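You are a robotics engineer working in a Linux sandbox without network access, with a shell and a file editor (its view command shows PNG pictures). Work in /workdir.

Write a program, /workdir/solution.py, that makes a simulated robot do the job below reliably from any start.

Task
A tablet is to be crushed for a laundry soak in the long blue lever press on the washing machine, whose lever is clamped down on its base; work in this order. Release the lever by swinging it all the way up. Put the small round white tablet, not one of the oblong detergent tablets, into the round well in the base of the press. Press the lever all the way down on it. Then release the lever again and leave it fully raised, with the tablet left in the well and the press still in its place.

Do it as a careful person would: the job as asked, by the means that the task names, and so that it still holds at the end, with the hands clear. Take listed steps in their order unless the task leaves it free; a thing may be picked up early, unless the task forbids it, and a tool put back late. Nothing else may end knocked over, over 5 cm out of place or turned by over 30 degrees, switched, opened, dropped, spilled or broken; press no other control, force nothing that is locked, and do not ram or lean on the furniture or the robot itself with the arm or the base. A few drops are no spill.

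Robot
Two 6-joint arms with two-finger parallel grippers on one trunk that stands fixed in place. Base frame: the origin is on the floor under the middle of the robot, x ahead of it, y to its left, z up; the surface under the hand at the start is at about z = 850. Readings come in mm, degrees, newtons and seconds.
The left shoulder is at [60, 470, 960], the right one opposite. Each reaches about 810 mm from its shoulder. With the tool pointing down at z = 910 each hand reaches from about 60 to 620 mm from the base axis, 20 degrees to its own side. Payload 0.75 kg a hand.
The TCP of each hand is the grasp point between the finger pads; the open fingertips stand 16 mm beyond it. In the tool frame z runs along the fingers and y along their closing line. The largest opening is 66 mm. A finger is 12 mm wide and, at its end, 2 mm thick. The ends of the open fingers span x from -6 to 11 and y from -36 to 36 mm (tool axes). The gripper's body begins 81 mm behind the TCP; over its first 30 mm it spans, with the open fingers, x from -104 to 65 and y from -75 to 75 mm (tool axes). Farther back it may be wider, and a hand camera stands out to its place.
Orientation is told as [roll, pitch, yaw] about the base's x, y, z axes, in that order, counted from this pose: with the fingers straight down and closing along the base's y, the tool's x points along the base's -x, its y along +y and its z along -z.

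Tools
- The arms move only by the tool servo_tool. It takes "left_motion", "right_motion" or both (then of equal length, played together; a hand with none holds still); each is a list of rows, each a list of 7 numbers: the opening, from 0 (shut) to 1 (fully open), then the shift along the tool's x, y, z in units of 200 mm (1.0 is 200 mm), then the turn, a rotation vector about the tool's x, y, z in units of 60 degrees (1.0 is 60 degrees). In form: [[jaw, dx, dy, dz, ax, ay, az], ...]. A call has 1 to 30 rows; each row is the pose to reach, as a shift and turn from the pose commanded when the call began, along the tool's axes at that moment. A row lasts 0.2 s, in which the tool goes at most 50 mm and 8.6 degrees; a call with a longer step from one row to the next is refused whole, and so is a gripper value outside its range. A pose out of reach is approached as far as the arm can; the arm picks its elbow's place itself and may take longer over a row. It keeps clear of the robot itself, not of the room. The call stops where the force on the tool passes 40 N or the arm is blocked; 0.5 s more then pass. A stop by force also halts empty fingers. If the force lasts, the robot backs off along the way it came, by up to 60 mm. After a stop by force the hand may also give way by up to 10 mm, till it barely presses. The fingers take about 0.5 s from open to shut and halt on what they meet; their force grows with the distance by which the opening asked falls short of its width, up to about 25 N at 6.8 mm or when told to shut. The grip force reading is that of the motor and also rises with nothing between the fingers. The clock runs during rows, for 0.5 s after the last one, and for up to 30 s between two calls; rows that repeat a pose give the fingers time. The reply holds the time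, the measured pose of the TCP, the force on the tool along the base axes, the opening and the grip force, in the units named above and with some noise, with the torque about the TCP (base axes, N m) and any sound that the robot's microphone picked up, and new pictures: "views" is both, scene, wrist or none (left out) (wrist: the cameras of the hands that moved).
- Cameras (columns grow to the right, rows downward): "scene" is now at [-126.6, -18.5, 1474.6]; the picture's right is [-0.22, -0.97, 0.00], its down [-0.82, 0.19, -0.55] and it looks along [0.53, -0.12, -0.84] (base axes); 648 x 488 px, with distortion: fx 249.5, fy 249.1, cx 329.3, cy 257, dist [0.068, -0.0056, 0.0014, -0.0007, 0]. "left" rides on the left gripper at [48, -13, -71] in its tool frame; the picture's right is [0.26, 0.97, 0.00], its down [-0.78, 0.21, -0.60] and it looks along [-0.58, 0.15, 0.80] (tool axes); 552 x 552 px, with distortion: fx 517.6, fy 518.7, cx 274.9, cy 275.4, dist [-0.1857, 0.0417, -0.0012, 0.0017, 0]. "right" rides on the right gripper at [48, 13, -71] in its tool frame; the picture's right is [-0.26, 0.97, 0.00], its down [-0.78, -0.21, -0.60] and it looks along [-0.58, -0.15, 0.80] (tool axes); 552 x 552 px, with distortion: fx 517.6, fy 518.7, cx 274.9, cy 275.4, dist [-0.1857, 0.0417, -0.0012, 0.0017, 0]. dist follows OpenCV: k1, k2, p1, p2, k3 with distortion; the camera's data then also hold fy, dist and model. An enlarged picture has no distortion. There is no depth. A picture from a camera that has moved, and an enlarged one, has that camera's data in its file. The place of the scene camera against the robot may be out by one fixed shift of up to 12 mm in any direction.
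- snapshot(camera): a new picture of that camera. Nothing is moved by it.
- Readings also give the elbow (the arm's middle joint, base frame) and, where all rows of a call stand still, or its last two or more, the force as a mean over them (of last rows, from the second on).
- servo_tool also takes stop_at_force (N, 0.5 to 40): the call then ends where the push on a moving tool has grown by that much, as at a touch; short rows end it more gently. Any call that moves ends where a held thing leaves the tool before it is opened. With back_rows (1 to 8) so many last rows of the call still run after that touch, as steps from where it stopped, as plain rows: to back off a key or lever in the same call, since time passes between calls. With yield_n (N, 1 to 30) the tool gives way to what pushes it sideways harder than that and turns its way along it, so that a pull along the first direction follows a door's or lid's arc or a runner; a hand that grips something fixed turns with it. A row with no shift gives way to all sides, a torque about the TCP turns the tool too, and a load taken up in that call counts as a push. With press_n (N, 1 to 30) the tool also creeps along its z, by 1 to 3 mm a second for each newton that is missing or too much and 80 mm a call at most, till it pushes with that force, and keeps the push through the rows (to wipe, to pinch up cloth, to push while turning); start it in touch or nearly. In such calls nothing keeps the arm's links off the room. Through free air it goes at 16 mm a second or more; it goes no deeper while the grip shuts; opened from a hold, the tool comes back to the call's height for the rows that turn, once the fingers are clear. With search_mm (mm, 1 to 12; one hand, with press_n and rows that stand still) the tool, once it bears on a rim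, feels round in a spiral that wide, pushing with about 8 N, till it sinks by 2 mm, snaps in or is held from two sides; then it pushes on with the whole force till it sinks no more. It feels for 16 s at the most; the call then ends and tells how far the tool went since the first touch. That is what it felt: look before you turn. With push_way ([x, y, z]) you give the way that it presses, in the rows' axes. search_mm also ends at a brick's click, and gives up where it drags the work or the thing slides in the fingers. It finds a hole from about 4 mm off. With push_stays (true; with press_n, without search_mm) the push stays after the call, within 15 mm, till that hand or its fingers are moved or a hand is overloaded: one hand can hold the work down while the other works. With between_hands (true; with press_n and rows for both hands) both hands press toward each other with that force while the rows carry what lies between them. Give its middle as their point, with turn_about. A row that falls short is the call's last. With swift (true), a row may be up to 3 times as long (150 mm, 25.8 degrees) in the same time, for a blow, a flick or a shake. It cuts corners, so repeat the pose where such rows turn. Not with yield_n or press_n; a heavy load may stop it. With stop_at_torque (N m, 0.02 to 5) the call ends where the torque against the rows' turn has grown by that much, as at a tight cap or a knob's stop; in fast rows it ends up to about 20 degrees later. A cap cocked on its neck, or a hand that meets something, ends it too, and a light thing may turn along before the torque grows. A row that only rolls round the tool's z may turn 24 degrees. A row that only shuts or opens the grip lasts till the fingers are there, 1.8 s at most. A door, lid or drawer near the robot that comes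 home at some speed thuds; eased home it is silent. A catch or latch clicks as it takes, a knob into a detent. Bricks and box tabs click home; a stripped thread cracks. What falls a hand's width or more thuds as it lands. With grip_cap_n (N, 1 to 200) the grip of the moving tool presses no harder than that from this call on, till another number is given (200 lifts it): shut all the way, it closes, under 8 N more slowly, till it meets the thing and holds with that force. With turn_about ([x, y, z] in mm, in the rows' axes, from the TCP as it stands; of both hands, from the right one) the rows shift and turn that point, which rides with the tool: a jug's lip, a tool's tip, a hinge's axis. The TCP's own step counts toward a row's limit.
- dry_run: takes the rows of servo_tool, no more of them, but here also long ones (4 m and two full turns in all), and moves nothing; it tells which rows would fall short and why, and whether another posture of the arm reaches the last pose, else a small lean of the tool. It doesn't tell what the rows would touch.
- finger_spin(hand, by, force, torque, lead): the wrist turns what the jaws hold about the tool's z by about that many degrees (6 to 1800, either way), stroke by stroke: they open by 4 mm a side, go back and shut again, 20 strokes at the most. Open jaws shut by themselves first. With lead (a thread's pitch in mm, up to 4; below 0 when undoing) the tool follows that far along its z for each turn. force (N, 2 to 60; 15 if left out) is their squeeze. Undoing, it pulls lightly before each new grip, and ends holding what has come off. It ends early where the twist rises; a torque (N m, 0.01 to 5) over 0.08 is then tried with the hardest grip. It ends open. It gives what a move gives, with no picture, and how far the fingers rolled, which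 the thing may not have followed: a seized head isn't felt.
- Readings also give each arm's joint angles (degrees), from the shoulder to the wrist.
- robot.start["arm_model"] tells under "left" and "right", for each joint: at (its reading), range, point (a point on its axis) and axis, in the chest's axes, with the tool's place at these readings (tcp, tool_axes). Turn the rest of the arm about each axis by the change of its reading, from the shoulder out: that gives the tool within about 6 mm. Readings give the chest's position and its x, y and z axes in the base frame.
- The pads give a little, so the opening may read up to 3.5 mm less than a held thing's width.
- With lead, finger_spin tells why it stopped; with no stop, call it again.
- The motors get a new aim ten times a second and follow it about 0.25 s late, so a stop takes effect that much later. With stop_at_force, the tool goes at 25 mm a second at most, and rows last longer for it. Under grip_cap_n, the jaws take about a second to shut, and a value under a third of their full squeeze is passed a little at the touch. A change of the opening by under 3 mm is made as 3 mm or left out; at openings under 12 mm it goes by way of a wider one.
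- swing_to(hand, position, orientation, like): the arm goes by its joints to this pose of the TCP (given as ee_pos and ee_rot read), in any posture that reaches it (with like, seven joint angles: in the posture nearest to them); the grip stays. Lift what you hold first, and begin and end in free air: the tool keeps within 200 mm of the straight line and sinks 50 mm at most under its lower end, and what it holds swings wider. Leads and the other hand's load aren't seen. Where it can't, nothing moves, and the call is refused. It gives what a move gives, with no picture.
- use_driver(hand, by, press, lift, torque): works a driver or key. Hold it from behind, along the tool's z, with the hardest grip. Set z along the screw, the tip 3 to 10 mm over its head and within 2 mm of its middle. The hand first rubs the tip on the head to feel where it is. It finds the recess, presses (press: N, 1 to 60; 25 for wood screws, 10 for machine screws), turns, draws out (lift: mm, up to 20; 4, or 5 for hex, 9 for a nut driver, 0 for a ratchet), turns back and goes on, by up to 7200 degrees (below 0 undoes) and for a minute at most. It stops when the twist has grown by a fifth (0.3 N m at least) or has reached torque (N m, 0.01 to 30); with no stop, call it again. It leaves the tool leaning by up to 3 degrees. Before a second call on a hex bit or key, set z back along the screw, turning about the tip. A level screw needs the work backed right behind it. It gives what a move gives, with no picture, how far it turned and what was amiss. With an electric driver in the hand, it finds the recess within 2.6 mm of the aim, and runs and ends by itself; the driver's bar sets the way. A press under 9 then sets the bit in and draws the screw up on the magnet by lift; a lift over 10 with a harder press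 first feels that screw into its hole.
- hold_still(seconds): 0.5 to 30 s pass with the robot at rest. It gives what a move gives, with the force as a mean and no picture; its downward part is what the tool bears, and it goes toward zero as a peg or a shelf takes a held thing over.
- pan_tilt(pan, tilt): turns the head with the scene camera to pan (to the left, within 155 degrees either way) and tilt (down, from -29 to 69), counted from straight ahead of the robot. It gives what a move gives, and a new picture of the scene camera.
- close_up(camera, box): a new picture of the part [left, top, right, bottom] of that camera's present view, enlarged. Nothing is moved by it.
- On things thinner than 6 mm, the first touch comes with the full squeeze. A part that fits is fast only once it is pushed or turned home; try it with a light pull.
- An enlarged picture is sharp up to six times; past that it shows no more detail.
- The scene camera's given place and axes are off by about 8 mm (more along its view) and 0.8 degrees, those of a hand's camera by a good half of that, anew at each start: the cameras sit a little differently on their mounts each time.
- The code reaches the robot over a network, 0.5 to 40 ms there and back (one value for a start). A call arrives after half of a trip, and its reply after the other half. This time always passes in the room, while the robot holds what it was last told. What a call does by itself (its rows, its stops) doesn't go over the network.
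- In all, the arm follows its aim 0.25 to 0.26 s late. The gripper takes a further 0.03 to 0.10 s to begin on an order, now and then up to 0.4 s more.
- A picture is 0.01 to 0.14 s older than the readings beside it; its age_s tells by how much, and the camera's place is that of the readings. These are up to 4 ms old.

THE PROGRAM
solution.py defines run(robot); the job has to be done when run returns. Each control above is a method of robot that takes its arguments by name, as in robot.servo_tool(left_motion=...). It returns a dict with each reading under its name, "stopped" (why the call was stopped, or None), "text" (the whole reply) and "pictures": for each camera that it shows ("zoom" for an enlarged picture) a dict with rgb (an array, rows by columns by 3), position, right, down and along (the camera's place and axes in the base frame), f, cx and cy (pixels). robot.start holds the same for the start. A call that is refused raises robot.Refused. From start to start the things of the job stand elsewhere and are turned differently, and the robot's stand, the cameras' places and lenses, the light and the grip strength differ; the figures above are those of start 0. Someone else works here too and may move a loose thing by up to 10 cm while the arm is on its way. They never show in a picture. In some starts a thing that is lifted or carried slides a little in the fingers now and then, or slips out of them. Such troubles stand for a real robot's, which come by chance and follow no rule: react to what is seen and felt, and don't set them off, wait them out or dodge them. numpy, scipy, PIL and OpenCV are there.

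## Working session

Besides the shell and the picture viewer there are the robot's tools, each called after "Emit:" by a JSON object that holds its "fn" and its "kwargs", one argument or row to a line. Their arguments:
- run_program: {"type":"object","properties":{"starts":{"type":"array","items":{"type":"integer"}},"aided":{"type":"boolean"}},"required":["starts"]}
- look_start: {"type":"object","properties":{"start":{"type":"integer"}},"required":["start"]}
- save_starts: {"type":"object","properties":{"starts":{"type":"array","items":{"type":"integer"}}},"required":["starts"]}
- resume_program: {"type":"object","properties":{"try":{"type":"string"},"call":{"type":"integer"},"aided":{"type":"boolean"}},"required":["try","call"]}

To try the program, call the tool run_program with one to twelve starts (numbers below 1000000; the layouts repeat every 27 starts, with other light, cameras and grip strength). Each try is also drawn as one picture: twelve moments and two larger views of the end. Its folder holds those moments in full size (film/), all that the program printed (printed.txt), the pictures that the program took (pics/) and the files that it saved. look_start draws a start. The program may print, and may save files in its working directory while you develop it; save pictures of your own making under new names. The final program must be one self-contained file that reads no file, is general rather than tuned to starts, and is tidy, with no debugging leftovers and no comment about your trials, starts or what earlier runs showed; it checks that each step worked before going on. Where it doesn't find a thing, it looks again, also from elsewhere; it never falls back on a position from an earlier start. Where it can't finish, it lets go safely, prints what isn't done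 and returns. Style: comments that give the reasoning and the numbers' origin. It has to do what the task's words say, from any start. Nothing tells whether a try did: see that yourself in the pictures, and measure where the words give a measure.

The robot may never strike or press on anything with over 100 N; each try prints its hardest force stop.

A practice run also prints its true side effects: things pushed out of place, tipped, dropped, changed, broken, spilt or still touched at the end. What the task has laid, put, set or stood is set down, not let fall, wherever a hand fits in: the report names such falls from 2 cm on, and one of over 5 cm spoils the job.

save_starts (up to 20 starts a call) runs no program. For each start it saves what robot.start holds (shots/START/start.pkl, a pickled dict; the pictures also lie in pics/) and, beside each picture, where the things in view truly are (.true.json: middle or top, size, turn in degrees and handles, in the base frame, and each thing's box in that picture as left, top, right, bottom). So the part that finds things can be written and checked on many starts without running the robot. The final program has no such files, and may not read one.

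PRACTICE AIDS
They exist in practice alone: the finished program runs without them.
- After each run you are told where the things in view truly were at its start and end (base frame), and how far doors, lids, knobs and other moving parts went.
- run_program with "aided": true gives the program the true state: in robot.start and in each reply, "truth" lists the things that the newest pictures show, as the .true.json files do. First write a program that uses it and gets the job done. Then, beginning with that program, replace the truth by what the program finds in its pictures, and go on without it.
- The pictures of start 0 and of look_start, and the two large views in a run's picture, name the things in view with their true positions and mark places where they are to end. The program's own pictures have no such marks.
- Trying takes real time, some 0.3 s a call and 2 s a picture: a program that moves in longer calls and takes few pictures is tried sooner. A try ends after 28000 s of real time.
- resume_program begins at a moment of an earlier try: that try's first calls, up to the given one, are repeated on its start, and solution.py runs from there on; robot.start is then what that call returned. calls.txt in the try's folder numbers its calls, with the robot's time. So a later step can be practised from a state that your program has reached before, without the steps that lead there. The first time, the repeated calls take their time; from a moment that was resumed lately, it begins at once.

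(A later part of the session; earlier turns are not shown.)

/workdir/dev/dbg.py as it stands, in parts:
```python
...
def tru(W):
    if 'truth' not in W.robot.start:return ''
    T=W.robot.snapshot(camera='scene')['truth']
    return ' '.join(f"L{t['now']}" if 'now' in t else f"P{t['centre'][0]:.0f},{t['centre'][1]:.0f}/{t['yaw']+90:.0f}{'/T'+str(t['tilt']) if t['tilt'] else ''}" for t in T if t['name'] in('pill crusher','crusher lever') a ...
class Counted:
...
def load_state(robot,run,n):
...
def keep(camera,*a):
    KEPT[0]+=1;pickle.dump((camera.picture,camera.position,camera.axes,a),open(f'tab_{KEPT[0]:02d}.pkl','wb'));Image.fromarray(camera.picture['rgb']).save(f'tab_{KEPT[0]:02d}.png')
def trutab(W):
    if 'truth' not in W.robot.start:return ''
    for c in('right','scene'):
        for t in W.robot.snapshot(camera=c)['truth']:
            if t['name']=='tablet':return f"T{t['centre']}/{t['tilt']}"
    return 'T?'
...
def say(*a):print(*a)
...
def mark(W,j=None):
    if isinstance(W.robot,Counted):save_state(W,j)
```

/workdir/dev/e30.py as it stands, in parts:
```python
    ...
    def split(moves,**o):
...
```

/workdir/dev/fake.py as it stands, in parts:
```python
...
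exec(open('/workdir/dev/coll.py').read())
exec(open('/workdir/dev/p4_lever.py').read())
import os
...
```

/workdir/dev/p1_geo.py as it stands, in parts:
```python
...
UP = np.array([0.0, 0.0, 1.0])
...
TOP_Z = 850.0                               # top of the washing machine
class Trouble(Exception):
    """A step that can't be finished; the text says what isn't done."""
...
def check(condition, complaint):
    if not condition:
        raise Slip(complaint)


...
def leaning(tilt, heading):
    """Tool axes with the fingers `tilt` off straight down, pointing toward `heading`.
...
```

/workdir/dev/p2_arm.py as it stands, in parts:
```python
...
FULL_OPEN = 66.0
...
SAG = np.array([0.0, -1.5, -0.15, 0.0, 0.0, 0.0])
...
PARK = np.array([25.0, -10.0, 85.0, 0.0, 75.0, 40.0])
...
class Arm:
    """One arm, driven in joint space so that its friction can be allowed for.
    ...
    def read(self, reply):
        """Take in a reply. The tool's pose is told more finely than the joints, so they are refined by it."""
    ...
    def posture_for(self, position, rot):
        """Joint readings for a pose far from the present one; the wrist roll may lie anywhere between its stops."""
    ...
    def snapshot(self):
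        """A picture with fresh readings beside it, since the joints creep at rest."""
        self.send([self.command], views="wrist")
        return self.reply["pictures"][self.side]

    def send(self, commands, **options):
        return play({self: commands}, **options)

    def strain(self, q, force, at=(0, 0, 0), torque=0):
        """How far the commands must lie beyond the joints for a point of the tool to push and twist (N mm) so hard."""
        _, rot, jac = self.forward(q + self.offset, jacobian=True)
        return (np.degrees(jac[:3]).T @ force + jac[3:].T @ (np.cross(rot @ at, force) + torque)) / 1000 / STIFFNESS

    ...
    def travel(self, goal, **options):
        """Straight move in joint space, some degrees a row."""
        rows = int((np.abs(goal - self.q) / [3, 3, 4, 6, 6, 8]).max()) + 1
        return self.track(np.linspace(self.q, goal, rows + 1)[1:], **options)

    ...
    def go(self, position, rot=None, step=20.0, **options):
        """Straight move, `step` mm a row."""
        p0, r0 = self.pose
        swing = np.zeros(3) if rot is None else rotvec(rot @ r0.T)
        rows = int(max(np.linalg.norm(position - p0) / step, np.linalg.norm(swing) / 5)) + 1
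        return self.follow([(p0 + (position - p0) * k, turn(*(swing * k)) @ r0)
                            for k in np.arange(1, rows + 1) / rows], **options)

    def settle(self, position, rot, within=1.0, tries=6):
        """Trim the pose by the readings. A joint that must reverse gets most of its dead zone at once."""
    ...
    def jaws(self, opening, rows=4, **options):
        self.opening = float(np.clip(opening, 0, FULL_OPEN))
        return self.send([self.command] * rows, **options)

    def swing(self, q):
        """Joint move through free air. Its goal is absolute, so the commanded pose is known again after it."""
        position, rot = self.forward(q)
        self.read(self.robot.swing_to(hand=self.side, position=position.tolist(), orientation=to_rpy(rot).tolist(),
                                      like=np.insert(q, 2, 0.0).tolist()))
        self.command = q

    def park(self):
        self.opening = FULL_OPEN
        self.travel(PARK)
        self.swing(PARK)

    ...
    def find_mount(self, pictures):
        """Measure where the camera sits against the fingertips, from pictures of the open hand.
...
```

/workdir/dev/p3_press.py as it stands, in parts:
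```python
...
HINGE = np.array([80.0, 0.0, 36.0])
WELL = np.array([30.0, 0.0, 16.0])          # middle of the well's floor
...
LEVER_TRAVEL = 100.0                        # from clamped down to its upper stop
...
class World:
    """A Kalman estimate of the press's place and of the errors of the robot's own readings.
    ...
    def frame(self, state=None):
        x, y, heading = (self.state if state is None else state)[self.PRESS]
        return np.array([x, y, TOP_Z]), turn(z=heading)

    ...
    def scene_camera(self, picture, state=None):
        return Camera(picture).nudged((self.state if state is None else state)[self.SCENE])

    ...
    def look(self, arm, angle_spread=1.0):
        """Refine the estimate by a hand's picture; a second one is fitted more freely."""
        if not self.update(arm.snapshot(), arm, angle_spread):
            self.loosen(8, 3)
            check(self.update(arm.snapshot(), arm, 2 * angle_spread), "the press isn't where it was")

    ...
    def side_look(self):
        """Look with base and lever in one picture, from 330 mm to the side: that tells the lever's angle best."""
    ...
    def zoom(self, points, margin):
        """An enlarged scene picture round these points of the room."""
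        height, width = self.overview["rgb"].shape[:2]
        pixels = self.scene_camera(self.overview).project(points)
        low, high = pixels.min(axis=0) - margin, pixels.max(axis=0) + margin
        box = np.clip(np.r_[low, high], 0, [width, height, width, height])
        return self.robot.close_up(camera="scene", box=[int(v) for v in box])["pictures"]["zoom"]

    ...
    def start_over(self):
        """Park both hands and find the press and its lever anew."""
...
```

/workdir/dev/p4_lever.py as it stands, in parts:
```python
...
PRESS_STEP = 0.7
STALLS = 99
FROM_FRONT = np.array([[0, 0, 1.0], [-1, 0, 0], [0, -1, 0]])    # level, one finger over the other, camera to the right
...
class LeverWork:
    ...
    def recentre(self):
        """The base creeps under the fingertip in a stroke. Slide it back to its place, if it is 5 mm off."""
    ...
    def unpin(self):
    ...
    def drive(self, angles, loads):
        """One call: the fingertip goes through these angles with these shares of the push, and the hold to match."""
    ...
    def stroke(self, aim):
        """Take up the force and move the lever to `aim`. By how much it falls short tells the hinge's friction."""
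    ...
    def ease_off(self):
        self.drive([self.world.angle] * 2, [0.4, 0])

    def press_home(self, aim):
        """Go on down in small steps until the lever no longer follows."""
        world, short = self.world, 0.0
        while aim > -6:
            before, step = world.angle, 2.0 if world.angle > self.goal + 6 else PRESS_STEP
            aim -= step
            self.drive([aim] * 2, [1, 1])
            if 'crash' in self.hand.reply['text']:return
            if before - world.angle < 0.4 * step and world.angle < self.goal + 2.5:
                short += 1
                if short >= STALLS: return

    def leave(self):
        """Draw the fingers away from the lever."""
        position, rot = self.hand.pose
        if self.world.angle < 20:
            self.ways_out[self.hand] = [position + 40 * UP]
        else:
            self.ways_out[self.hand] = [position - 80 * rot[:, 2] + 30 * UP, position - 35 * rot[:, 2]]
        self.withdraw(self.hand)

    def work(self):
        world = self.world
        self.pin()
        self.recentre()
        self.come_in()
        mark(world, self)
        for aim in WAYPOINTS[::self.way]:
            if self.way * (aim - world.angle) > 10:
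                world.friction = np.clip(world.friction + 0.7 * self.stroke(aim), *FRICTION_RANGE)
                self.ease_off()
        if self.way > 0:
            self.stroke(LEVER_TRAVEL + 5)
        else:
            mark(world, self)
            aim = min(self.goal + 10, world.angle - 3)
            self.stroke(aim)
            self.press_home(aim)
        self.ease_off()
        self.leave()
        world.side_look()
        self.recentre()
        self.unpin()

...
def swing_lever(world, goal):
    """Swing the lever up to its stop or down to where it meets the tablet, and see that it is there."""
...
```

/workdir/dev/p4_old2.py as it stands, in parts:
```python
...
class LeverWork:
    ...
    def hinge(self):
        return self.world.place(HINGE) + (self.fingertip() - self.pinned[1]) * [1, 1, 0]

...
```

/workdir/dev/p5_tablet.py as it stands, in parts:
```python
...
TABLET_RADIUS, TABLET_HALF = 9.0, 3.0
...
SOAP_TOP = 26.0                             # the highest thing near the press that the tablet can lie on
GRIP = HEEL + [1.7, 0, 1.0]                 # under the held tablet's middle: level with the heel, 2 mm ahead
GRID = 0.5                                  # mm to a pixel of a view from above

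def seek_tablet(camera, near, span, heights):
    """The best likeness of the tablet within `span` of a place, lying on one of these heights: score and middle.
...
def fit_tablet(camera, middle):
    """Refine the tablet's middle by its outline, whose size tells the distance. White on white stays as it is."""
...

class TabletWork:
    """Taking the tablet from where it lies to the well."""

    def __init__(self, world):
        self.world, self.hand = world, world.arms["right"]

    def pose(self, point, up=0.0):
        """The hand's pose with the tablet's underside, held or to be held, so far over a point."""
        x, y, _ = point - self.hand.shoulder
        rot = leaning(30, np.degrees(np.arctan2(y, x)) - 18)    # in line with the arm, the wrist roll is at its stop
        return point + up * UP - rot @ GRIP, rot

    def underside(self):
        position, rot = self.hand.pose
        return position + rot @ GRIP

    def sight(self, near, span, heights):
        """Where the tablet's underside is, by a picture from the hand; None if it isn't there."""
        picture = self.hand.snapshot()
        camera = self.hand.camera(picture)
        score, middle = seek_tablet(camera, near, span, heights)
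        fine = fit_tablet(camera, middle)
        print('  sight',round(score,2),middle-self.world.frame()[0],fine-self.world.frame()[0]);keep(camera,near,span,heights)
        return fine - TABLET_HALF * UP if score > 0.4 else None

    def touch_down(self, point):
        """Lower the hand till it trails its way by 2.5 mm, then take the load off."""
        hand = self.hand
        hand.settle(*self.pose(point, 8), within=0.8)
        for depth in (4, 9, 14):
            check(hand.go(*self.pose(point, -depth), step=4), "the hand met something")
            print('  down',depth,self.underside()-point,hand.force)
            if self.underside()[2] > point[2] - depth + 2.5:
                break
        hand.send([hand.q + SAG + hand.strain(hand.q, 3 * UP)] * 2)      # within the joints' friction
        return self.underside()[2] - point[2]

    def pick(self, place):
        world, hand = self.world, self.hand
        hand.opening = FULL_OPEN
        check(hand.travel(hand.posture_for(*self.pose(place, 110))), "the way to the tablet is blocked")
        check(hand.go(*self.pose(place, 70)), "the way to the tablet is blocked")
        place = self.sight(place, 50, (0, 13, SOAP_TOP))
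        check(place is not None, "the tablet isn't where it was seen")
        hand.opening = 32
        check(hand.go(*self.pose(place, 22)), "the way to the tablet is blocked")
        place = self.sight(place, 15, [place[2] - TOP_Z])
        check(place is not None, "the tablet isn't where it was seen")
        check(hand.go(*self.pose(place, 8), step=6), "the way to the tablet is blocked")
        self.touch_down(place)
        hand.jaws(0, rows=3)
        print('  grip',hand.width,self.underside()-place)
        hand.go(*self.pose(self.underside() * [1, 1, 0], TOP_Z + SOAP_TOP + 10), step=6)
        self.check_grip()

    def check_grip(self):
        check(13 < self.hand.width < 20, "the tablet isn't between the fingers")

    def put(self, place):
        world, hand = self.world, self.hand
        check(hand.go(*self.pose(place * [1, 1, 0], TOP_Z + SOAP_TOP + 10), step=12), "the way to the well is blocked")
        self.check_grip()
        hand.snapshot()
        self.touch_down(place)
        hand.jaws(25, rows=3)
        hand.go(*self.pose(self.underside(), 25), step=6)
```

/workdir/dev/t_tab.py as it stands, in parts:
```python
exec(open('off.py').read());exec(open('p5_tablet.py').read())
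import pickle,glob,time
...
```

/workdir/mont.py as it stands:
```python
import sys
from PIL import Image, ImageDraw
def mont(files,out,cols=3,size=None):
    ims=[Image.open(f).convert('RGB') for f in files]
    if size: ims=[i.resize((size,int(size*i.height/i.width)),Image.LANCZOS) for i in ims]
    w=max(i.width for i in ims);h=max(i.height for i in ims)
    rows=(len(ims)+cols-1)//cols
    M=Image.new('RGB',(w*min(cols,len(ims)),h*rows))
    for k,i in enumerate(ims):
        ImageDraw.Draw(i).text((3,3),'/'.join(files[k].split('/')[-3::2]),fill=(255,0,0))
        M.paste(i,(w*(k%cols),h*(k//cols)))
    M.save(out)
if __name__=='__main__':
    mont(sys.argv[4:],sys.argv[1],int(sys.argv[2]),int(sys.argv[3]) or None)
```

```bash
cd /workdir/dev; python - <<'E'
s=open('p4_lever.py').read()
a=s.index('    def press_home(self, aim):');b=s.index('    def leave(self):')
s=s[:a]+'''    def press_home(self):
        """Go down in small steps until the lever has stopped following the fingertip's aim: it bears on the tablet."""
        world = self.world
        aim = min(self.goal + 10, world.angle - 3)
        self.stroke(aim)
        free_trail = world.angle - aim
        while aim > -5:
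            aim -= 2.0 if world.angle > self.goal + 5 else PRESS_STEP
            self.drive([aim] * 2, [1, 1])
            free_trail = min(free_trail, world.angle - aim)
            if world.angle - aim - free_trail > STALLED:
                return

'''+s[b:]
s=s.replace('''            aim = min(self.goal + 10, world.angle - 3)
            self.stroke(aim)
            self.press_home(aim)
''','''            self.press_home()
''').replace("STALLS = 99","STALLED = 1.2")
open('p4_lever.py','w').write(s)

s=open('p5_tablet.py').read()
a=s.index('class TabletWork:')
s=s[:a]+'''class TabletWork:
    """Taking the tablet from where it lies to the well."""

    def __init__(self, world):
        self.world, self.hand = world, world.arms["right"]
        self.crosswise = False              # whether the jaws close along the press rather than across it

    def pose(self, point, up=0.0, tilt=30):
        """The hand's pose with the tablet's underside, held or to be held, so far over a point."""
        x, y, _ = point - self.hand.shoulder
        # In line with the arm, the wrist roll is at its stop.
        rot = leaning(tilt, self.world.state[2] + 85 if self.crosswise else np.degrees(np.arctan2(y, x)) - 18)
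        return point + up * UP - rot @ GRIP, rot

    def underside(self):
        position, rot = self.hand.pose
        return position + rot @ GRIP

    def hover(self, point, back):
        """Bring the open hand to look at a point from so far back along its fingers."""
        hand, (position, rot) = self.hand, self.pose(point)
        hand.opening = FULL_OPEN
        check(hand.travel(hand.posture_for(position - (back + 50) * rot[:, 2], rot)), "the way to the tablet is blocked")
        check(hand.go(position - back * rot[:, 2], rot), "the way to the tablet is blocked")

    def withdraw(self):
        position, rot = self.hand.pose
        self.hand.go(position - 30 * rot[:, 2], step=8)
        self.hand.go(position - 110 * rot[:, 2])

    def sight(self, near, span, heights):
        """Where the tablet's underside is, by a picture from the hand; None if it isn't there."""
        camera = self.hand.camera(self.hand.snapshot())
        score, middle = seek_tablet(camera, near, span, heights)
        fine = fit_tablet(camera, middle)
        say('sight',round(score,2),middle-self.world.frame()[0],fine-self.world.frame()[0],trutab(self.world));keep(camera,near,span,heights)
        return fine - TABLET_HALF * UP if score > 0.4 else None

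    def find(self):
        world = self.world
        self.hand.park()
        best = 0, None
        for y in (-130, 130):
            near = world.place([0, y, 13])
            camera = world.scene_camera(world.zoom([near], 54))
            found = seek_tablet(camera, near, 130, [13])
            say('scene',round(found[0],2),found[1]-world.frame()[0]);keep(camera,near,130,[13])
            best = max(best, found, key=lambda f: f[0])
            if best[0] > 0.6:
                break
        check(best[0] > 0.35, "the tablet isn't to be seen")
        return best[1] - TABLET_HALF * UP

    def touch_down(self, point, tilt=30):
        """Lower the hand till it trails its way by 2.5 mm, then take the load off."""
        hand = self.hand
        hand.settle(*self.pose(point, 8, tilt), within=0.8)
        for depth in (4, 9, 14):
            check(hand.go(*self.pose(point, -depth, tilt), step=4), "the hand met something")
            say('down',depth,self.underside()-point,hand.force)
            if self.underside()[2] > point[2] - depth + 2.5:
                break
        hand.send([hand.q + SAG + hand.strain(hand.q, 3 * UP)] * 2)      # within the joints' friction
        return self.underside()[2] - point[2]

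    def pick(self, place):
        world, hand = self.world, self.hand
        self.hover(place, 70)
        place = self.sight(place, 50, (0, 13, SOAP_TOP))
        check(place is not None, "the tablet isn't where it was seen")
        hand.opening = 32
        check(hand.go(*self.pose(place, 22)), "the way to the tablet is blocked")
        place = self.sight(place, 15, [place[2] - TOP_Z])
        check(place is not None, "the tablet isn't where it was seen")
        check(hand.go(*self.pose(place, 8), step=6), "the way to the tablet is blocked")
        self.touch_down(place)
        hand.jaws(0, rows=3, grip_cap_n=GRIP_FORCE)
        say('grip',hand.width,hand.reply['right_gripper_force'],self.underside()-place)
        self.check_grip()
        self.carry(self.underside())

    def check_grip(self):
        check(13 < self.hand.width < 20, "the tablet isn't between the fingers")

    def carry(self, point):
        """Take the tablet over a point, just clear of the soap so that it can't fall far."""
        undisturbed = self.hand.go(*self.pose(point * [1, 1, 0], TOP_Z + SOAP_TOP + 8), step=12)
        say('carry',self.hand.width,trutab(self.world))
        self.check_grip()
        check(undisturbed, "the way to the well is blocked")

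    def put(self):
        world, hand = self.world, self.hand
        self.carry(world.place(SEAT))
        world.look(hand)
        self.check_grip()
        self.touch_down(world.place(SEAT))
        hand.jaws(23, rows=3)
        hand.go(*self.pose(self.underside(), 18), step=6)
        hand.jaws(FULL_OPEN, rows=2)

    def seat(self):
        """Where in the well the tablet lies, in the frame of the press; None if it isn't there."""
        world, hand = self.world, self.hand
        world.look(hand)
        camera = hand.camera(hand.reply["pictures"]["right"])
        score, middle = seek_tablet(camera, world.place(WELL), 13, [WELL[2]])
        seat = (middle - world.frame()[0]) @ world.frame()[1]
        say('seat',round(score,2),seat,trutab(world),tru(world));keep(camera,world.place(WELL),13,[16])
        return seat if score > 0.4 and np.linalg.norm((seat - WELL)[:2]) < 12 else None


def load_tablet(world):
    """Put the tablet into the well. Returns where it lies there."""
    job = TabletWork(world)
    for attempt in range(6):
        try:
            job.pick(job.find())
            mark(world)
            job.put()
            seat = job.seat()
            check(seat is not None, "the tablet isn't in the well")
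            job.withdraw()
            return seat
        except Slip as slip:
            print(f"tablet: {slip}; looking again")
            with suppress(Slip):
                job.hand.jaws(30)
                job.withdraw()
    raise Trouble("the tablet isn't in the well")
'''
s=s.replace("GRID = 0.5 ","GRIP_FORCE = 10\nSEAT = WELL - [6, 0, 0]\nGRID = 0.5 ")
open('p5_tablet.py','w').write(s)
E
cat > p6_main.py <<'E'


# ------------------------------------------------------------------ the job

def resting_angle(seat):
    """The lever's angle when the ram bears on the tablet: its face meets the tablet's edge nearest the hinge."""
    x, _, z = HINGE - seat - [TABLET_RADIUS, 0, TABLET_HALF]
    return np.degrees(np.arcsin(RAM_FACE / np.hypot(x, z)) - np.arctan2(z, x))


RAM_FACE = 21.0


def get_ready(robot):
    arms = {side: Arm(robot, side) for side in ("left", "right")}
    world = World(robot, arms)
    for side, arm in arms.items():
        arm.swing(PARK)
        arm.find_mount([robot.start["pictures"][side], arm.snapshot()])
    world.start_over()
    return world


def run(robot):
    robot=Counted(robot)
    try:
        world = get_ready(robot)
        swing_lever(world, LEVER_TRAVEL)
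        world.arms["left"].park()
        mark(world)
        seat = load_tablet(world)
        mark(world)
        say('goal',resting_angle(seat))
        swing_lever(world, resting_angle(seat))
        mark(world)
        swing_lever(world, LEVER_TRAVEL)
        world.arms["left"].park()
        mark(world)
        job = TabletWork(world)
        job.hover(world.place(WELL), 30)
        seat = job.seat()
        job.withdraw()
        job.hand.park()
        print("done" if seat is not None else "not done: the tablet isn't seen in the well")
    except (Trouble, Slip) as trouble:
        print(f"not done: {trouble}")
    print(' '*1500)
E
./mk.sh p1_geo.py p2_arm.py p3_press.py p4_lever.py p5_tablet.py p6_main.py dbg.py
```

```text
(no output)
```

Emit:
{"fn": "run_program", "kwargs": {
  "starts": [0,16,24],
  "aided": true
}}

```text
start 0: the program ran to its end; ended at 301 s after 218 calls; force stops 0; side effects: none; picture: runs/072_start0/film.png
truly, at the start (base frame, mm): crusher lever middle [396.0, 0.0, 885.0], turned to 0.0 degrees (shut -100.0, open 0.0); tablet middle [389.0, -120.0, 879.0], turned 90.0 degrees; pill crusher top [429.0, 0.0, 863.0], turned -90.0 degrees; gall soap bar middle [389.0, -120.0, 863.0], turned 90.0 degrees; button middle [409.0, 100.0, 852.0], turned 90.0 degrees; pill crusher middle [399.0, 0.0, 872.0], turned -90.0 degrees; sponge middle [500.0, -280.0, 866.0]; washing machine program dial middle [299.0, -65.0, 776.0], turned to -0.0 degrees (shut 0.0, open 315.0); washing machine power button middle [307.0, -220.0, 760.0], slid to -0.0 (shut 0.0, open 2.0); washing machine soap drawer middle [390.0, 116.0, 770.0], slid to 0.0 (shut 0.0, open 200.0); bottle cap middle [659.0, 20.0, 1063.0], turned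 -90.0 degrees; dosing cup middle [559.0, 140.0, 880.0], turned 90.0 degrees; washing machine start button middle [307.0, -325.0, 760.0], slid to -0.0 (shut 0.0, open 2.0); tumble dryer start button middle [287.0, 305.0, 760.0], slid to -0.0 (shut 0.0, open 2.0)
truly, at the end (base frame, mm): crusher lever middle [497.0, 8.0, 968.0], turned to -100.0 degrees (shut -100.0, open 0.0); tablet middle [-24700.0, 40800.0, -99997.0], turned 96.0 degrees; pill crusher top [433.0, 1.0, 863.0], turned -84.0 degrees; sponge middle [500.0, -280.0, 866.0]; cleaning cloth middle [468.0, 402.0, 853.0], its own corners [[579.0, 288.0, 854.0], [584.0, 505.0, 853.0], [364.0, 512.0, 854.0], [359.0, 294.0, 853.0]], 100% lying open; gall soap bar middle [391.0, -119.0, 863.0], turned 90.0 degrees; spray bottle trigger middle [766.0, -263.0, 1075.0], turned to -0.0 degrees (shut 0.0, open 20.0); dosing cup middle [559.0, 140.0, 880.0], turned 90.0 degrees; button middle [409.0, 100.0, 852.0], turned 90.0 degrees; bottle cap middle [659.0, 20.0, 1063.0], turned -90.0 degrees; detergent tablet middle [658.0, -230.0, 861.0], turned 102.0 degrees; spray bottle middle [759.0, -300.0, 985.0], turned -100.0 degrees; detergent tablet middle [658.0, -170.0, 861.0], turned 108.0 degrees; tablet tub middle [679.0, -200.0, 872.0], turned 90.0 degrees; detergent tablet middle [700.0, -230.0, 861.0], turned 90.0 degrees; washing machine start button middle [307.0, -325.0, 760.0], slid to -0.0 (shut 0.0, open 2.0)
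truly, parts that move: crusher lever turns from -100 (shut) to 0 (open) degrees: 0 at the start, -100 to 0 on the way, -100 at the end; washing machine program dial turns from 0 (shut) to 315 (open) degrees: -0 at the start, -0 to -0 on the way, -0 at the end; washing machine power button slides from 0 (shut) to 2 (open) mm: -0 at the start, -0 to -0 on the way, -0 at the end; washing machine soap drawer slides from 0 (shut) to 200 (open) mm: 0 at the start, 0 to 0 on the way, 0 at the end; washing machine start button slides from 0 (shut) to 2 (open) mm: -0 at the start, -0 to -0 on the way, -0 at the end; tumble dryer start button slides from 0 (shut) to 2 (open) mm: -0 at the start, -0 to -0 on the way, -0 at the end; spray bottle trigger turns from 0 (shut) to 20 (open) degrees: -0 at the start, -0 to -0 on the way, -0 at the end; tumble dryer power button slides from 0 (shut) to 2 (open) mm: -0 at the start, -0 to -0 on the way, -0 at the end
15.4 P398,0/2 
>13.1 felt 14.20 f2632 H[0. 0. 0.] F17,28 L-13.5 P398,0/2 
>11.1 felt 12.12 f2632 H[0. 0. 0.] F16,29 L-11.4 P398,0/2 
>10.4 felt 11.06 f2632 H[0. 0. 0.] F15,28 L-10.3 P398,0/2 
>9.7 felt 10.25 f2632 H[0. 0. 0.] F15,28 L-9.5 P398,0/2 
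>9.0 felt 10.02 f2632 H[0. 0. 0.] F15,29 L-9.3 P398,0/2 
>8.3 felt 10.00 f2632 H[-0. -0.  0.] F16,28 L-9.2 P398,0/2 
>7.6 felt 9.74 f2632 H[-0.  -0.  -0.1] F18,29 L-9.0 P398,0/2 
side view 9.6 [-11.1   0.8   2.4] L-9.3 P398,0/2
drag [11.1 -0.8] [ 9.1 -0.7  0.1] L-9.3 P407,0/2
[161] pin [-44.4  20.5  13.4]
[177] >38.0 felt 37.04 f2632 H[ 0.3 -0.1 -0. ] F21,29 L-36.9 P408,-3/3 
>72.0 felt 70.83 f2884 H[ 0.4  0.8 -0.1] F18,30 L-71.2 P408,-3/3 
>105.0 felt 103.08 f3193 H[-0.6 -0.9  0.2] F26,30 L-100.0 P419,-3/7 
side view 101.1 [14.5 -0.1  7.2] L-100.0 P420,-3/6
drag [-14.5   0.1] [-16.1   1.5  -0.2] L-100.0 P404,-2/6
[208] seat 0.31 [19.1  1.6 19. ] T[-24700.0, 40800.0, -99997.0]/1 L-100.0 P404,-2/6
not done: the tablet isn't seen in the well

start 16: the program ran to its end; ended at 318 s after 219 calls; force stops 1, the hardest at 40 N; side effects: none; picture: runs/072_start16/film.png
truly, at the start (base frame, mm): crusher lever middle [472.0, -50.0, 885.0], turned to 0.0 degrees (shut -100.0, open 0.0); tablet middle [465.0, -170.0, 879.0], turned 90.0 degrees; pill crusher top [505.0, -50.0, 863.0], turned -90.0 degrees; gall soap bar middle [465.0, -170.0, 863.0], turned 90.0 degrees; button middle [485.0, 50.0, 852.0], turned 90.0 degrees; pill crusher middle [475.0, -50.0, 872.0], turned -90.0 degrees; washing machine program dial middle [299.0, -115.0, 776.0], turned to -0.0 degrees (shut 0.0, open 315.0); washing machine soap drawer middle [390.0, 66.0, 770.0], slid to 0.0 (shut 0.0, open 200.0); washing machine power button middle [307.0, -270.0, 760.0], slid to -0.0 (shut 0.0, open 2.0); sponge middle [500.0, -330.0, 866.0]; tumble dryer start button middle [287.0, 255.0, 760.0], slid to -0.0 (shut 0.0, open 2.0)
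truly, at the end (base frame, mm): crusher lever middle [485.0, -47.0, 930.0], turned to -32.3 degrees (shut -100.0, open 0.0); tablet middle [465.0, -170.0, 879.0], turned 90.0 degrees; pill crusher top [506.0, -47.0, 863.0], turned -91.0 degrees; gall soap bar middle [465.0, -170.0, 863.0], turned 90.0 degrees; sponge middle [500.0, -330.0, 866.0]; pill crusher middle [476.0, -47.0, 872.0], turned -91.0 degrees; washing machine power button middle [307.0, -270.0, 760.0], slid to -0.0 (shut 0.0, open 2.0); washing machine program dial middle [299.0, -115.0, 776.0], turned to -0.0 degrees (shut 0.0, open 315.0); washing machine start button middle [307.0, -375.0, 760.0], slid to -0.0 (shut 0.0, open 2.0); cleaning cloth middle [468.0, 352.0, 853.0], its own corners [[579.0, 238.0, 854.0], [584.0, 455.0, 853.0], [364.0, 462.0, 854.0], [359.0, 244.0, 853.0]], 100% lying open; button middle [485.0, 50.0, 852.0], turned 90.0 degrees; bottle cap middle [735.0, -30.0, 1063.0], turned -90.0 degrees; tablet tub middle [755.0, -250.0, 872.0], turned 90.0 degrees; laundry liquid bottle middle [735.0, -30.0, 959.0], turned -90.0 degrees; washing machine soap drawer middle [390.0, 66.0, 770.0], slid to 0.0 (shut 0.0, open 200.0); detergent tablet middle [776.0, -220.0, 861.0], turned 96.0 degrees
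truly, parts that move: crusher lever turns from -100 (shut) to 0 (open) degrees: 0 at the start, -36.5 to 0 on the way, -32.3 at the end; washing machine program dial turns from 0 (shut) to 315 (open) degrees: -0 at the start, -0 to -0 on the way, -0 at the end; washing machine soap drawer slides from 0 (shut) to 200 (open) mm: 0 at the start, 0 to 0 on the way, 0 at the end; washing machine power button slides from 0 (shut) to 2 (open) mm: -0 at the start, -0 to -0 on the way, -0 at the end; tumble dryer start button slides from 0 (shut) to 2 (open) mm: -0 at the start, -0 to -0 on the way, -0 at the end; tumble dryer power button slides from 0 (shut) to 2 (open) mm: -0 at the start, -0 to -0 on the way, -0 at the end; washing machine start button slides from 0 (shut) to 2 (open) mm: -0 at the start, -0 to -0 on the way, -0 at the end; spray bottle trigger turns from 0 (shut) to 20 (open) degrees: -0 at the start, -0 to -0 on the way, -0 at the end
8 z1 a35.6 [482.  -47.9  -0.9]
lever: the press isn't where it was; looking again
  17s q1.00 z2 a33.0 [482.1 -47.8  -1. ];side view 35.6 [-1.1 -1.8 -0.4] L-35.1 P476,-48/0
pin [-44.6  22.    8.2]
  21r BAD q0.18 z0 a34.9 [482.1 -48.   -1. ]
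  22r BAD q0.18 z1 a35.1 [482.1 -48.   -1. ]
lever: the press isn't where it was; looking again
  23s q0.99 z2 a31.3 [482.1 -47.4  -1.2];side view 34.7 [-1.  -1.4 -0.6] L-34.2 P476,-48/0
pin [-44.9  23.3   8.5]
  27r BAD q0.17 z0 a33.8 [482.2 -47.6  -1.3]
  28r BAD q0.17 z1 a34.2 [482.2 -47.6  -1.3]
lever: the press isn't where it was; looking again
  29s q0.99 z2 a30.2 [481.2 -46.1  -1.7];side view 33.6 [-1.9 -0.1 -1.1] L-33.1 P475,-46/-1
pin [-44.8  21.4   8.8]
  33r BAD q0.26 z0 a32.3 [481.4 -46.3  -1.7]
  34r BAD q0.25 z0 a32.5 [481.4 -46.3  -1.7]
lever: the press isn't where it was; looking again
  35s q0.99 z2 a29.3 [481.8 -46.8  -1.5];side view 32.7 [-1.3 -0.8 -0.9] L-32.3 P476,-47/-1
not done: the lever stands at 33 degrees instead of 100

start 24: the program ran to its end; ended at 303 s after 227 calls; force stops 0; side effects: none; picture: runs/072_start24/film.png
truly, at the start (base frame, mm): crusher lever middle [380.0, 0.0, 885.0], turned to 0.0 degrees (shut -100.0, open 0.0); tablet middle [373.0, -120.0, 879.0], turned 90.0 degrees; pill crusher top [413.0, 0.0, 863.0], turned -90.0 degrees; gall soap bar middle [373.0, -120.0, 863.0], turned 90.0 degrees; pill crusher middle [383.0, 0.0, 872.0], turned -90.0 degrees; button middle [393.0, 100.0, 852.0], turned 90.0 degrees; bottle cap middle [643.0, 20.0, 1063.0], turned -90.0 degrees; dosing cup middle [543.0, 140.0, 880.0], turned 90.0 degrees; washing machine program dial middle [299.0, -65.0, 776.0], turned to -0.0 degrees (shut 0.0, open 315.0); washing machine soap drawer middle [390.0, 116.0, 770.0], slid to 0.0 (shut 0.0, open 200.0); sponge middle [500.0, -280.0, 866.0]; washing machine power button middle [307.0, -220.0, 760.0], slid to -0.0 (shut 0.0, open 2.0); laundry liquid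 bottle middle [643.0, 20.0, 959.0], turned -90.0 degrees
truly, at the end (base frame, mm): crusher lever middle [478.0, 13.0, 968.0], turned to -100.0 degrees (shut -100.0, open 0.0); tablet middle [408.0, 7.0, 869.0], turned 101.0 degrees; pill crusher top [414.0, 8.0, 863.0], turned -85.0 degrees; sponge middle [500.0, -280.0, 866.0]; cleaning cloth middle [468.0, 402.0, 853.0], its own corners [[579.0, 288.0, 854.0], [584.0, 505.0, 853.0], [364.0, 512.0, 854.0], [359.0, 294.0, 853.0]], 100% lying open; spray bottle trigger middle [750.0, -263.0, 1075.0], turned to -0.0 degrees (shut 0.0, open 20.0); dosing cup middle [543.0, 140.0, 880.0], turned 90.0 degrees; gall soap bar middle [373.0, -121.0, 863.0], turned 90.0 degrees; button middle [393.0, 100.0, 852.0], turned 90.0 degrees; bottle cap middle [643.0, 20.0, 1063.0], turned -90.0 degrees; detergent tablet middle [642.0, -230.0, 861.0], turned 102.0 degrees; spray bottle middle [744.0, -299.0, 985.0], turned -100.0 degrees; detergent tablet middle [642.0, -170.0, 861.0], turned 108.0 degrees; tablet tub middle [663.0, -200.0, 872.0], turned 90.0 degrees; detergent tablet middle [684.0, -230.0, 861.0], turned 90.0 degrees; laundry liquid bottle middle [643.0, 20.0, 959.0], turned -90.0 degrees
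truly, parts that move: crusher lever turns from -100 (shut) to 0 (open) degrees: 0 at the start, -100 to 0 on the way, -100 at the end; washing machine program dial turns from 0 (shut) to 315 (open) degrees: -0 at the start, -0 to -0 on the way, -0 at the end; washing machine soap drawer slides from 0 (shut) to 200 (open) mm: 0 at the start, 0 to 0 on the way, 0 at the end; washing machine power button slides from 0 (shut) to 2 (open) mm: -0 at the start, -0 to -0 on the way, -0 at the end; tumble dryer start button slides from 0 (shut) to 2 (open) mm: -0 at the start, -0 to -0 on the way, -0 at the end; washing machine start button slides from 0 (shut) to 2 (open) mm: -0 at the start, -0 to -0 on the way, -0 at the end; spray bottle trigger turns from 0 (shut) to 20 (open) degrees: -0 at the start, -0 to -0 on the way, -0 at the end; washer tap turns from 0 (shut) to 90 (open) degrees: 90 at the start, 90 to 90 on the way, 90 at the end
8,3/2 
>12.9 felt 13.55 f2261 H[0. 0. 0.] F14,25 L-12.6 P388,3/2 
>12.2 felt 12.88 f2261 H[0. 0. 0.] F12,26 L-11.9 P388,3/2 
>11.5 felt 11.79 f2261 H[0. 0. 0.] F10,26 L-10.9 P388,3/2 
>10.8 felt 11.14 f2261 H[0. 0. 0.] F14,25 L-10.2 P388,3/2 
>10.1 felt 10.62 f2261 H[ 0.1  0.2 -0.1] F13,25 L-9.6 P388,3/2 
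>9.4 felt 10.16 f2261 H[-0.1 -0.   0. ] F14,25 L-9.2 P388,3/2 
>8.7 felt 10.12 f2261 H[-0.  -0.  -0.1] F17,26 L-9.1 P388,3/2 
>8.0 felt 9.97 f2261 H[0. 0. 0.] F15,26 L-9.0 P387,3/2 
side view 9.3 [-5.1 -1.6  2.7] L-9.1 P387,3/2
drag [5.1 1.6] [ 3.3 -0.  -0.1] L-9.1 P391,3/1
[169] pin [-44.   19.7  13.7]
[185] >38.0 felt 37.26 f2261 H[-0.1 -0.4 -0.5] F17,29 L-37.0 P392,0/3 
>72.0 felt 71.49 f2457 H[ 0.4 -0.3 -0.6] F16,27 L-71.7 P392,0/3 
>105.0 felt 99.86 f2590 H[ 5.5  2.6 -0.7] F29,28 L-100.0 P398,5/6 
side view 101.0 [12.3  1.9  5.7] L-100.0 P398,5/5
drag [-12.3  -1.9] [-13.8  -0.8  -0.1] L-100.0 P385,4/5
[217] seat 0.48 [23.1  1.1 19. ] T[408.0, 7.0, 869.0]/0 L-100.0 P384,5/5
done
```

```bash
cd /workdir; cut -c1-200 runs/072_start0/printed.txt; ls runs/072_start0; python mont.py /tmp/m.png 3 500 runs/072_start0/tab_0[2-6].png runs/072_start24/tab_05.png
```

```text
  1s q0.98 z6 a-0.5 [404.   -3.6  -0.4];side view 0.0 [0. 0. 0.] L0.0 P399,0/0
pin [-44.9  20.9  12.7]
[30] >38.0 felt 38.48 f3000 H[-0.4 -0.1  0.1] F18,29 L-38.6 P399,-2/1 
>72.0 felt 71.46 f2873 H[0.4 0.6 0. ] F18,28 L-72.0 P399,-2/1 
>105.0 felt 102.48 f3016 H[-0.1 -0.2 -0.2] F26,27 L-100.0 P410,-1/5 
side view 101.1 [12.1 -0.7  4. ] L-100.0 P411,-1/4
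drag [-12.1   0.7] [-11.5   1.6  -0.2] L-100.0 P400,0/4
[60] scene 0.74 [   3.4 -125.2   16. ]
sight 0.79 [ -12.1 -123.7   29. ] [ -11.8 -123.5   27. ] T[389.0, -120.0, 879.0]/0
sight 0.75 [ -12.8 -123.    27. ] [ -12.7 -123.6   29. ] T[389.0, -120.0, 879.0]/0
down 4 [ 0.9 -1.5 -0.4] [0.5 0.7 9.9]
grip 16.8 9.3 [ 0.5 -1.1  0.3]
carry 16.8 T[390.0, -122.0, 889.0]/0
[79] carry 16.8 T[423.0, 5.0, 886.0]/1
down 4 [ 1.2 -0.3  0.7] [0.4 0.9 9.9]
seat 0.62 [25.5  0.7 19. ] T[425.0, 3.0, 869.0]/0 L-99.9 P400,2/4
[98] goal 9.07901430003786
pin [50.5 27.2 12.8]
[114] >72.0 felt 70.41 f3016 H[-0.5 -1.  -0.3] F20,31 L-71.3 P399,0/2 
>38.0 felt 38.14 f2597 H[-0.2  0.  -0. ] F16,28 L-38.2 P398,0/2 
[125] >19.1 felt 20.34 f2632 H[0.2 0.3 0. ] F20,27 L-19.9 P398,0/2 
>17.1 felt 18.11 f2632 H[-0. -0.  0.] F19,28 L-17.6 P398,0/2 
>15.1 felt 15.99 f2632 H[ 0.   0.  -0.1] F16,29 L-15.4 P398,0/2 
>13.1 felt 14.20 f2632 H[0. 0. 0.] F17,28 L-13.5 P398,0/2 
>11.1 felt 12.12 f2632 H[0. 0. 0.] F16,29 L-11.4 P398,0/2 
>10.4 felt 11.06 f2632 H[0. 0. 0.] F15,28 L-10.3 P398,0/2 
>9.7 felt 10.25 f2632 H[0. 0. 0.] F15,28 L-9.5 P398,0/2 
>9.0 felt 10.02 f2632 H[0. 0. 0.] F15,29 L-9.3 P398,0/2 
>8.3 felt 10.00 f2632 H[-0. -0.  0.] F16,28 L-9.2 P398,0/2 
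>7.6 felt 9.74 f2632 H[-0.  -0.  -0.1] F18,29 L-9.0 P398,0/2 
side view 9.6 [-11.1   0.8   2.4] L-9.3 P398,0/2
drag [11.1 -0.8] [ 9.1 -0.7  0.1] L-9.3 P407,0/2
[161] pin [-44.4  20.5  13.4]
[177] >38.0 felt 37.04 f2632 H[ 0.3 -0.1 -0. ] F21,29 L-36.9 P408,-3/3 
>72.0 felt 70.83 f2884 H[ 0.4  0.8 -0.1] F18,30 L-71.2 P408,-3/3 
>105.0 felt 103.08 f3193 H[-0.6 -0.9  0.2] F26,30 L-100.0 P419,-3/7 
side view 101.1 [14.5 -0.1  7.2] L-100.0 P420,-3/6
drag [-14.5   0.1] [-16.1   1.5  -0.2] L-100.0 P404,-2/6
[208] seat 0.31 [19.1  1.6 19. ] T[-24700.0, 40800.0, -99997.0]/1 L-100.0 P404,-2/6
not done: the tablet isn't seen in the well
                                                                                                                                                                                                        
calls.txt
film
film.png
fit_01_scene.png
fit_02_right.png
fit_03_left.png
fit_04_left.png
fit_05_right.png
fit_06_right.png
fit_07_right.png
fit_08_right.png
fit_09_right.png
fit_10_left.png
fit_11_left.png
fit_12_right.png
fit_13_right.png
fit_14_right.png
fit_15_left.png
fit_16_left.png
fit_17_right.png
fit_18_right.png
fit_19_right.png
fit_20_right.png
look_01.pkl
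look_02.pkl
look_03.pkl
look_04.pkl
look_05.pkl
look_06.pkl
look_07.pkl
look_08.pkl
look_09.pkl
look_10.pkl
look_11.pkl
look_12.pkl
look_13.pkl
look_14.pkl
look_15.pkl
look_16.pkl
look_17.pkl
look_18.pkl
look_19.pkl
look_20.pkl
pics
printed.txt
solution.py
state_114.pkl
state_125.pkl
state_161.pkl
state_177.pkl
state_208.pkl
state_30.pkl
state_60.pkl
state_79.pkl
state_98.pkl
tab_01.pkl
tab_01.png
tab_02.pkl
tab_02.png
tab_03.pkl
tab_03.png
tab_04.pkl
tab_04.png
tab_05.pkl
tab_05.png
```

View /tmp/m.png

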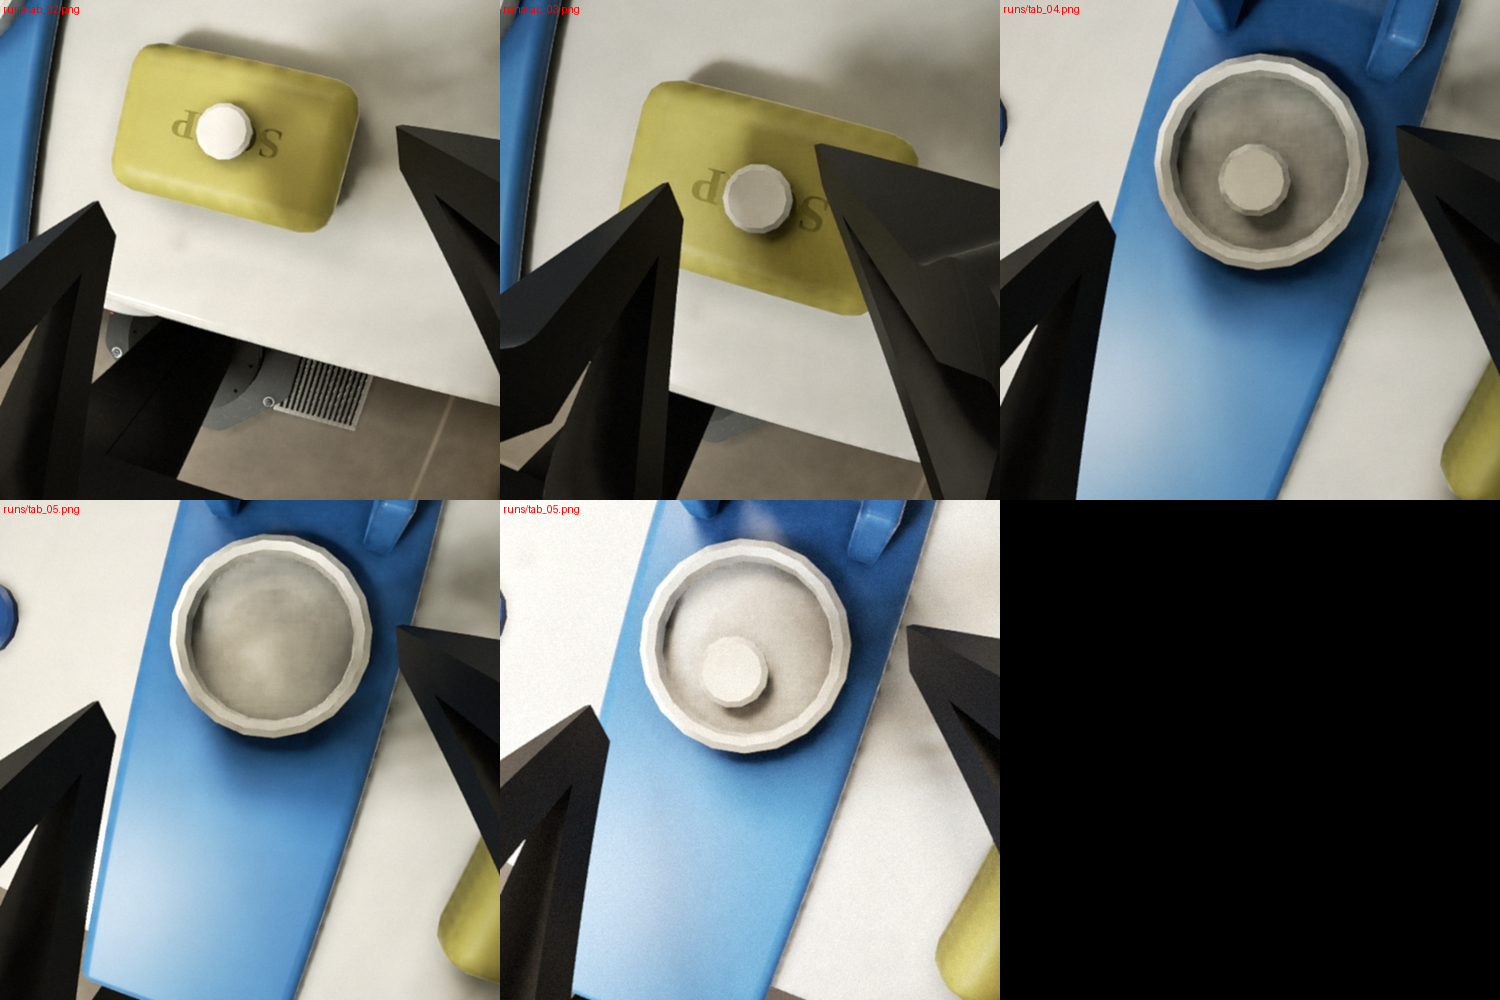

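```bash
cd /workdir; sed -n '120,165p' runs/072_start0/calls.txt | cut -c1-160; cat > dev/e46.py <<'E'
def run(robot):
    W,j=load_state(robot,'072_start0',125)
    r=W.robot.r;st=r.servo_tool
    last=['']
    def tab():
        for c in('right','scene','left'):
            T=r.snapshot(camera=c)['truth']
            x=[t for t in T if t['name']=='tablet']
            if x:return f"{c[0]}{x[0]['centre']}"
        return 'T?'
    class P:
        def __getattr__(s,k):return getattr(r,k)
        def servo_tool(s,**a):
            o=st(**a);t=tab();h=[l for l in o['text'].split('\n') if 'heard' in l]
            if t!=last[0] or h:print('   ',W.robot.n+1,o['time'],t,h)
            last[0]=t;return o
    W.robot.__dict__['r']=P()
    globals()['tru']=lambda W:''
    try:
        j.press_home();j.ease_off();j.leave();W.side_look();j.recentre();j.unpin()
    except Slip as e:print(e)
E
cd dev; ./mk.sh p1_geo.py p2_arm.py p3_press.py p4_lever.py p5_tablet.py dbg.py e46.py
```

```text
120 173.4 s servo_tool
121 174.4 s servo_tool
122 175.4 s servo_tool
123 178.2 s servo_tool
124 178.3 s snapshot
125 179.2 s servo_tool
126 180.3 s servo_tool
127 181.3 s servo_tool
128 182.2 s servo_tool
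129 184.3 s servo_tool
130 184.4 s snapshot
131 185.3 s servo_tool
132 185.4 s snapshot
133 186.3 s servo_tool
134 186.3 s snapshot
135 187.3 s servo_tool
136 187.3 s snapshot
137 188.2 s servo_tool
138 188.3 s snapshot
139 189.2 s servo_tool
140 189.2 s snapshot
141 190.2 s servo_tool
142 190.2 s snapshot
143 191.1 s servo_tool
144 191.2 s snapshot
145 192.1 s servo_tool
146 192.1 s snapshot
147 193.1 s servo_tool
148 193.1 s snapshot
149 194.0 s servo_tool
150 195.4 s servo_tool
151 201.9 s servo_tool
152 203.1 s servo_tool
153 203.8 s servo_tool
154 204.8 s snapshot
155 206.3 s servo_tool
156 207.3 s servo_tool
157 207.3 s snapshot
158 208.2 s servo_tool
159 209.2 s servo_tool
160 210.7 s servo_tool
161 212.4 s servo_tool
162 214.0 s servo_tool
163 215.9 s servo_tool
164 216.6 s servo_tool
165 218.3 s servo_tool
```

Emit:
{"fn": "resume_program", "kwargs": {
  "try": "072_start0",
  "call": 125,
  "aided": true
}}

```text
start 0: the program ran to its end; ended at 216 s after 54 calls; force stops 0; side effects: none; picture: runs/073_start0/film.png
truly, at the start (base frame, mm): crusher lever middle [396.0, 0.0, 885.0], turned to 0.0 degrees (shut -100.0, open 0.0); tablet middle [389.0, -120.0, 879.0], turned 90.0 degrees; pill crusher top [429.0, 0.0, 863.0], turned -90.0 degrees; gall soap bar middle [389.0, -120.0, 863.0], turned 90.0 degrees; button middle [409.0, 100.0, 852.0], turned 90.0 degrees; pill crusher middle [399.0, 0.0, 872.0], turned -90.0 degrees; sponge middle [500.0, -280.0, 866.0]; washing machine program dial middle [299.0, -65.0, 776.0], turned to -0.0 degrees (shut 0.0, open 315.0); washing machine power button middle [307.0, -220.0, 760.0], slid to -0.0 (shut 0.0, open 2.0); washing machine soap drawer middle [390.0, 116.0, 770.0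], slid to 0.0 (shut 0.0, open 200.0); bottle cap middle [659.0, 20.0, 1063.0], turned -90.0 degrees; dosing cup middle [559.0, 140.0, 880.0], turned 90.0 degrees; washing machine start button middle [307.0, -325.0, 760.0], slid to -0.0 (shut 0.0, open 2.0); tumble dryer start button middle [287.0, 305.0, 760.0], slid to -0.0 (shut 0.0, open 2.0)
truly, at the end (base frame, mm): crusher lever middle [406.0, 0.0, 899.0], turned to -9.3 degrees (shut -100.0, open 0.0); tablet middle [432.0, 0.0, 869.0], turned 96.0 degrees; pill crusher top [437.0, 1.0, 863.0], turned -88.0 degrees; button middle [409.0, 100.0, 852.0], turned 90.0 degrees; dosing cup middle [559.0, 140.0, 880.0], turned 90.0 degrees; gall soap bar middle [391.0, -119.0, 863.0], turned 90.0 degrees; pill crusher middle [407.0, 0.0, 872.0], turned -88.0 degrees; washing machine soap drawer middle [390.0, 116.0, 770.0], slid to 0.0 (shut 0.0, open 200.0); sponge middle [500.0, -280.0, 866.0]; cleaning cloth middle [468.0, 402.0, 853.0], its own corners [[579.0, 288.0, 854.0], [584.0, 505.0, 853.0], [364.0, 512.0, 854.0], [359.0, 294.0, 853.0]], 100% lying open; laundry liquid bottle middle [659.0, 20.0, 959.0], turned -90.0 degrees; bottle cap middle [659.0, 20.0, 1063.0], turned -90.0 degrees; tumble dryer start button middle [287.0, 305.0, 760.0], slid to -0.0 (shut 0.0, open 2.0); washing machine program dial middle [299.0, -65.0, 776.0], turned to -0.0 degrees (shut 0.0, open 315.0); tumble dryer power button middle [287.0, 410.0, 760.0], slid to -0.0 (shut 0.0, open 2.0); tablet tub middle [679.0, -200.0, 872.0], turned 90.0 degrees
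truly, parts that move: crusher lever turns from -100 (shut) to 0 (open) degrees: 0 at the start, -100 to 0 on the way, -9.3 at the end; washing machine program dial turns from 0 (shut) to 315 (open) degrees: -0 at the start, -0 to -0 on the way, -0 at the end; washing machine power button slides from 0 (shut) to 2 (open) mm: -0 at the start, -0 to -0 on the way, -0 at the end; washing machine soap drawer slides from 0 (shut) to 200 (open) mm: 0 at the start, 0 to 0 on the way, 0 at the end; washing machine start button slides from 0 (shut) to 2 (open) mm: -0 at the start, -0 to -0 on the way, -0 at the end; tumble dryer start button slides from 0 (shut) to 2 (open) mm: -0 at the start, -0 to -0 on the way, -0 at the end; spray bottle trigger turns from 0 (shut) to 20 (open) degrees: -0 at the start, -0 to -0 on the way, -0 at the end; washer tap turns from 0 (shut) to 90 (open) degrees: 90 at the start, 90 to 90 on the way, 90 at the end
    126 180.3 r[424.0, 0.0, 869.0] []
    130 185.4 r[424.0, 1.0, 869.0] []
>19.1 felt 20.68 f2632 H[0.1 0.4 0. ] F15,27  
>17.1 felt 18.38 f2632 H[ 0.1 -0.   0. ] F15,29  
>15.1 felt 16.25 f2632 H[ 0.   0.  -0.1] F16,27  
    133 188.3 r[423.0, 1.0, 869.0] []
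>13.1 felt 14.07 f2632 H[0. 0. 0.] F15,28  
>12.4 felt 13.90 f2632 H[0. 0. 0.] F17,29  
>11.7 felt 13.07 f2632 H[-0. -0.  0.] F17,29  
>11.0 felt 12.23 f2632 H[0. 0. 0.] F16,28  
>10.3 felt 11.40 f2632 H[0. 0. 0.] F15,29  
>9.6 felt 10.52 f2632 H[0. 0. 0.] F15,29  
>8.9 felt 10.28 f2632 H[-0. -0.  0.] F14,28  
>8.2 felt 9.96 f2632 H[0. 0. 0.] F16,28  
>7.5 felt 9.88 f2632 H[ 0.   0.  -0.1] F18,28  
    143 198.4 r[423.0, 0.0, 869.0] []
    144 205.0 r[423.0, 1.0, 869.0] []
side view 9.6 [-11.2   0.4   2.3] 
    147 209.4 r[432.0, 0.0, 869.0] []
    148 210.4 r[433.0, 0.0, 869.0] []
drag [11.2 -0.4] [ 9.4 -0.4  0.1] 
    150 212.3 r[432.0, 0.0, 869.0] []
```

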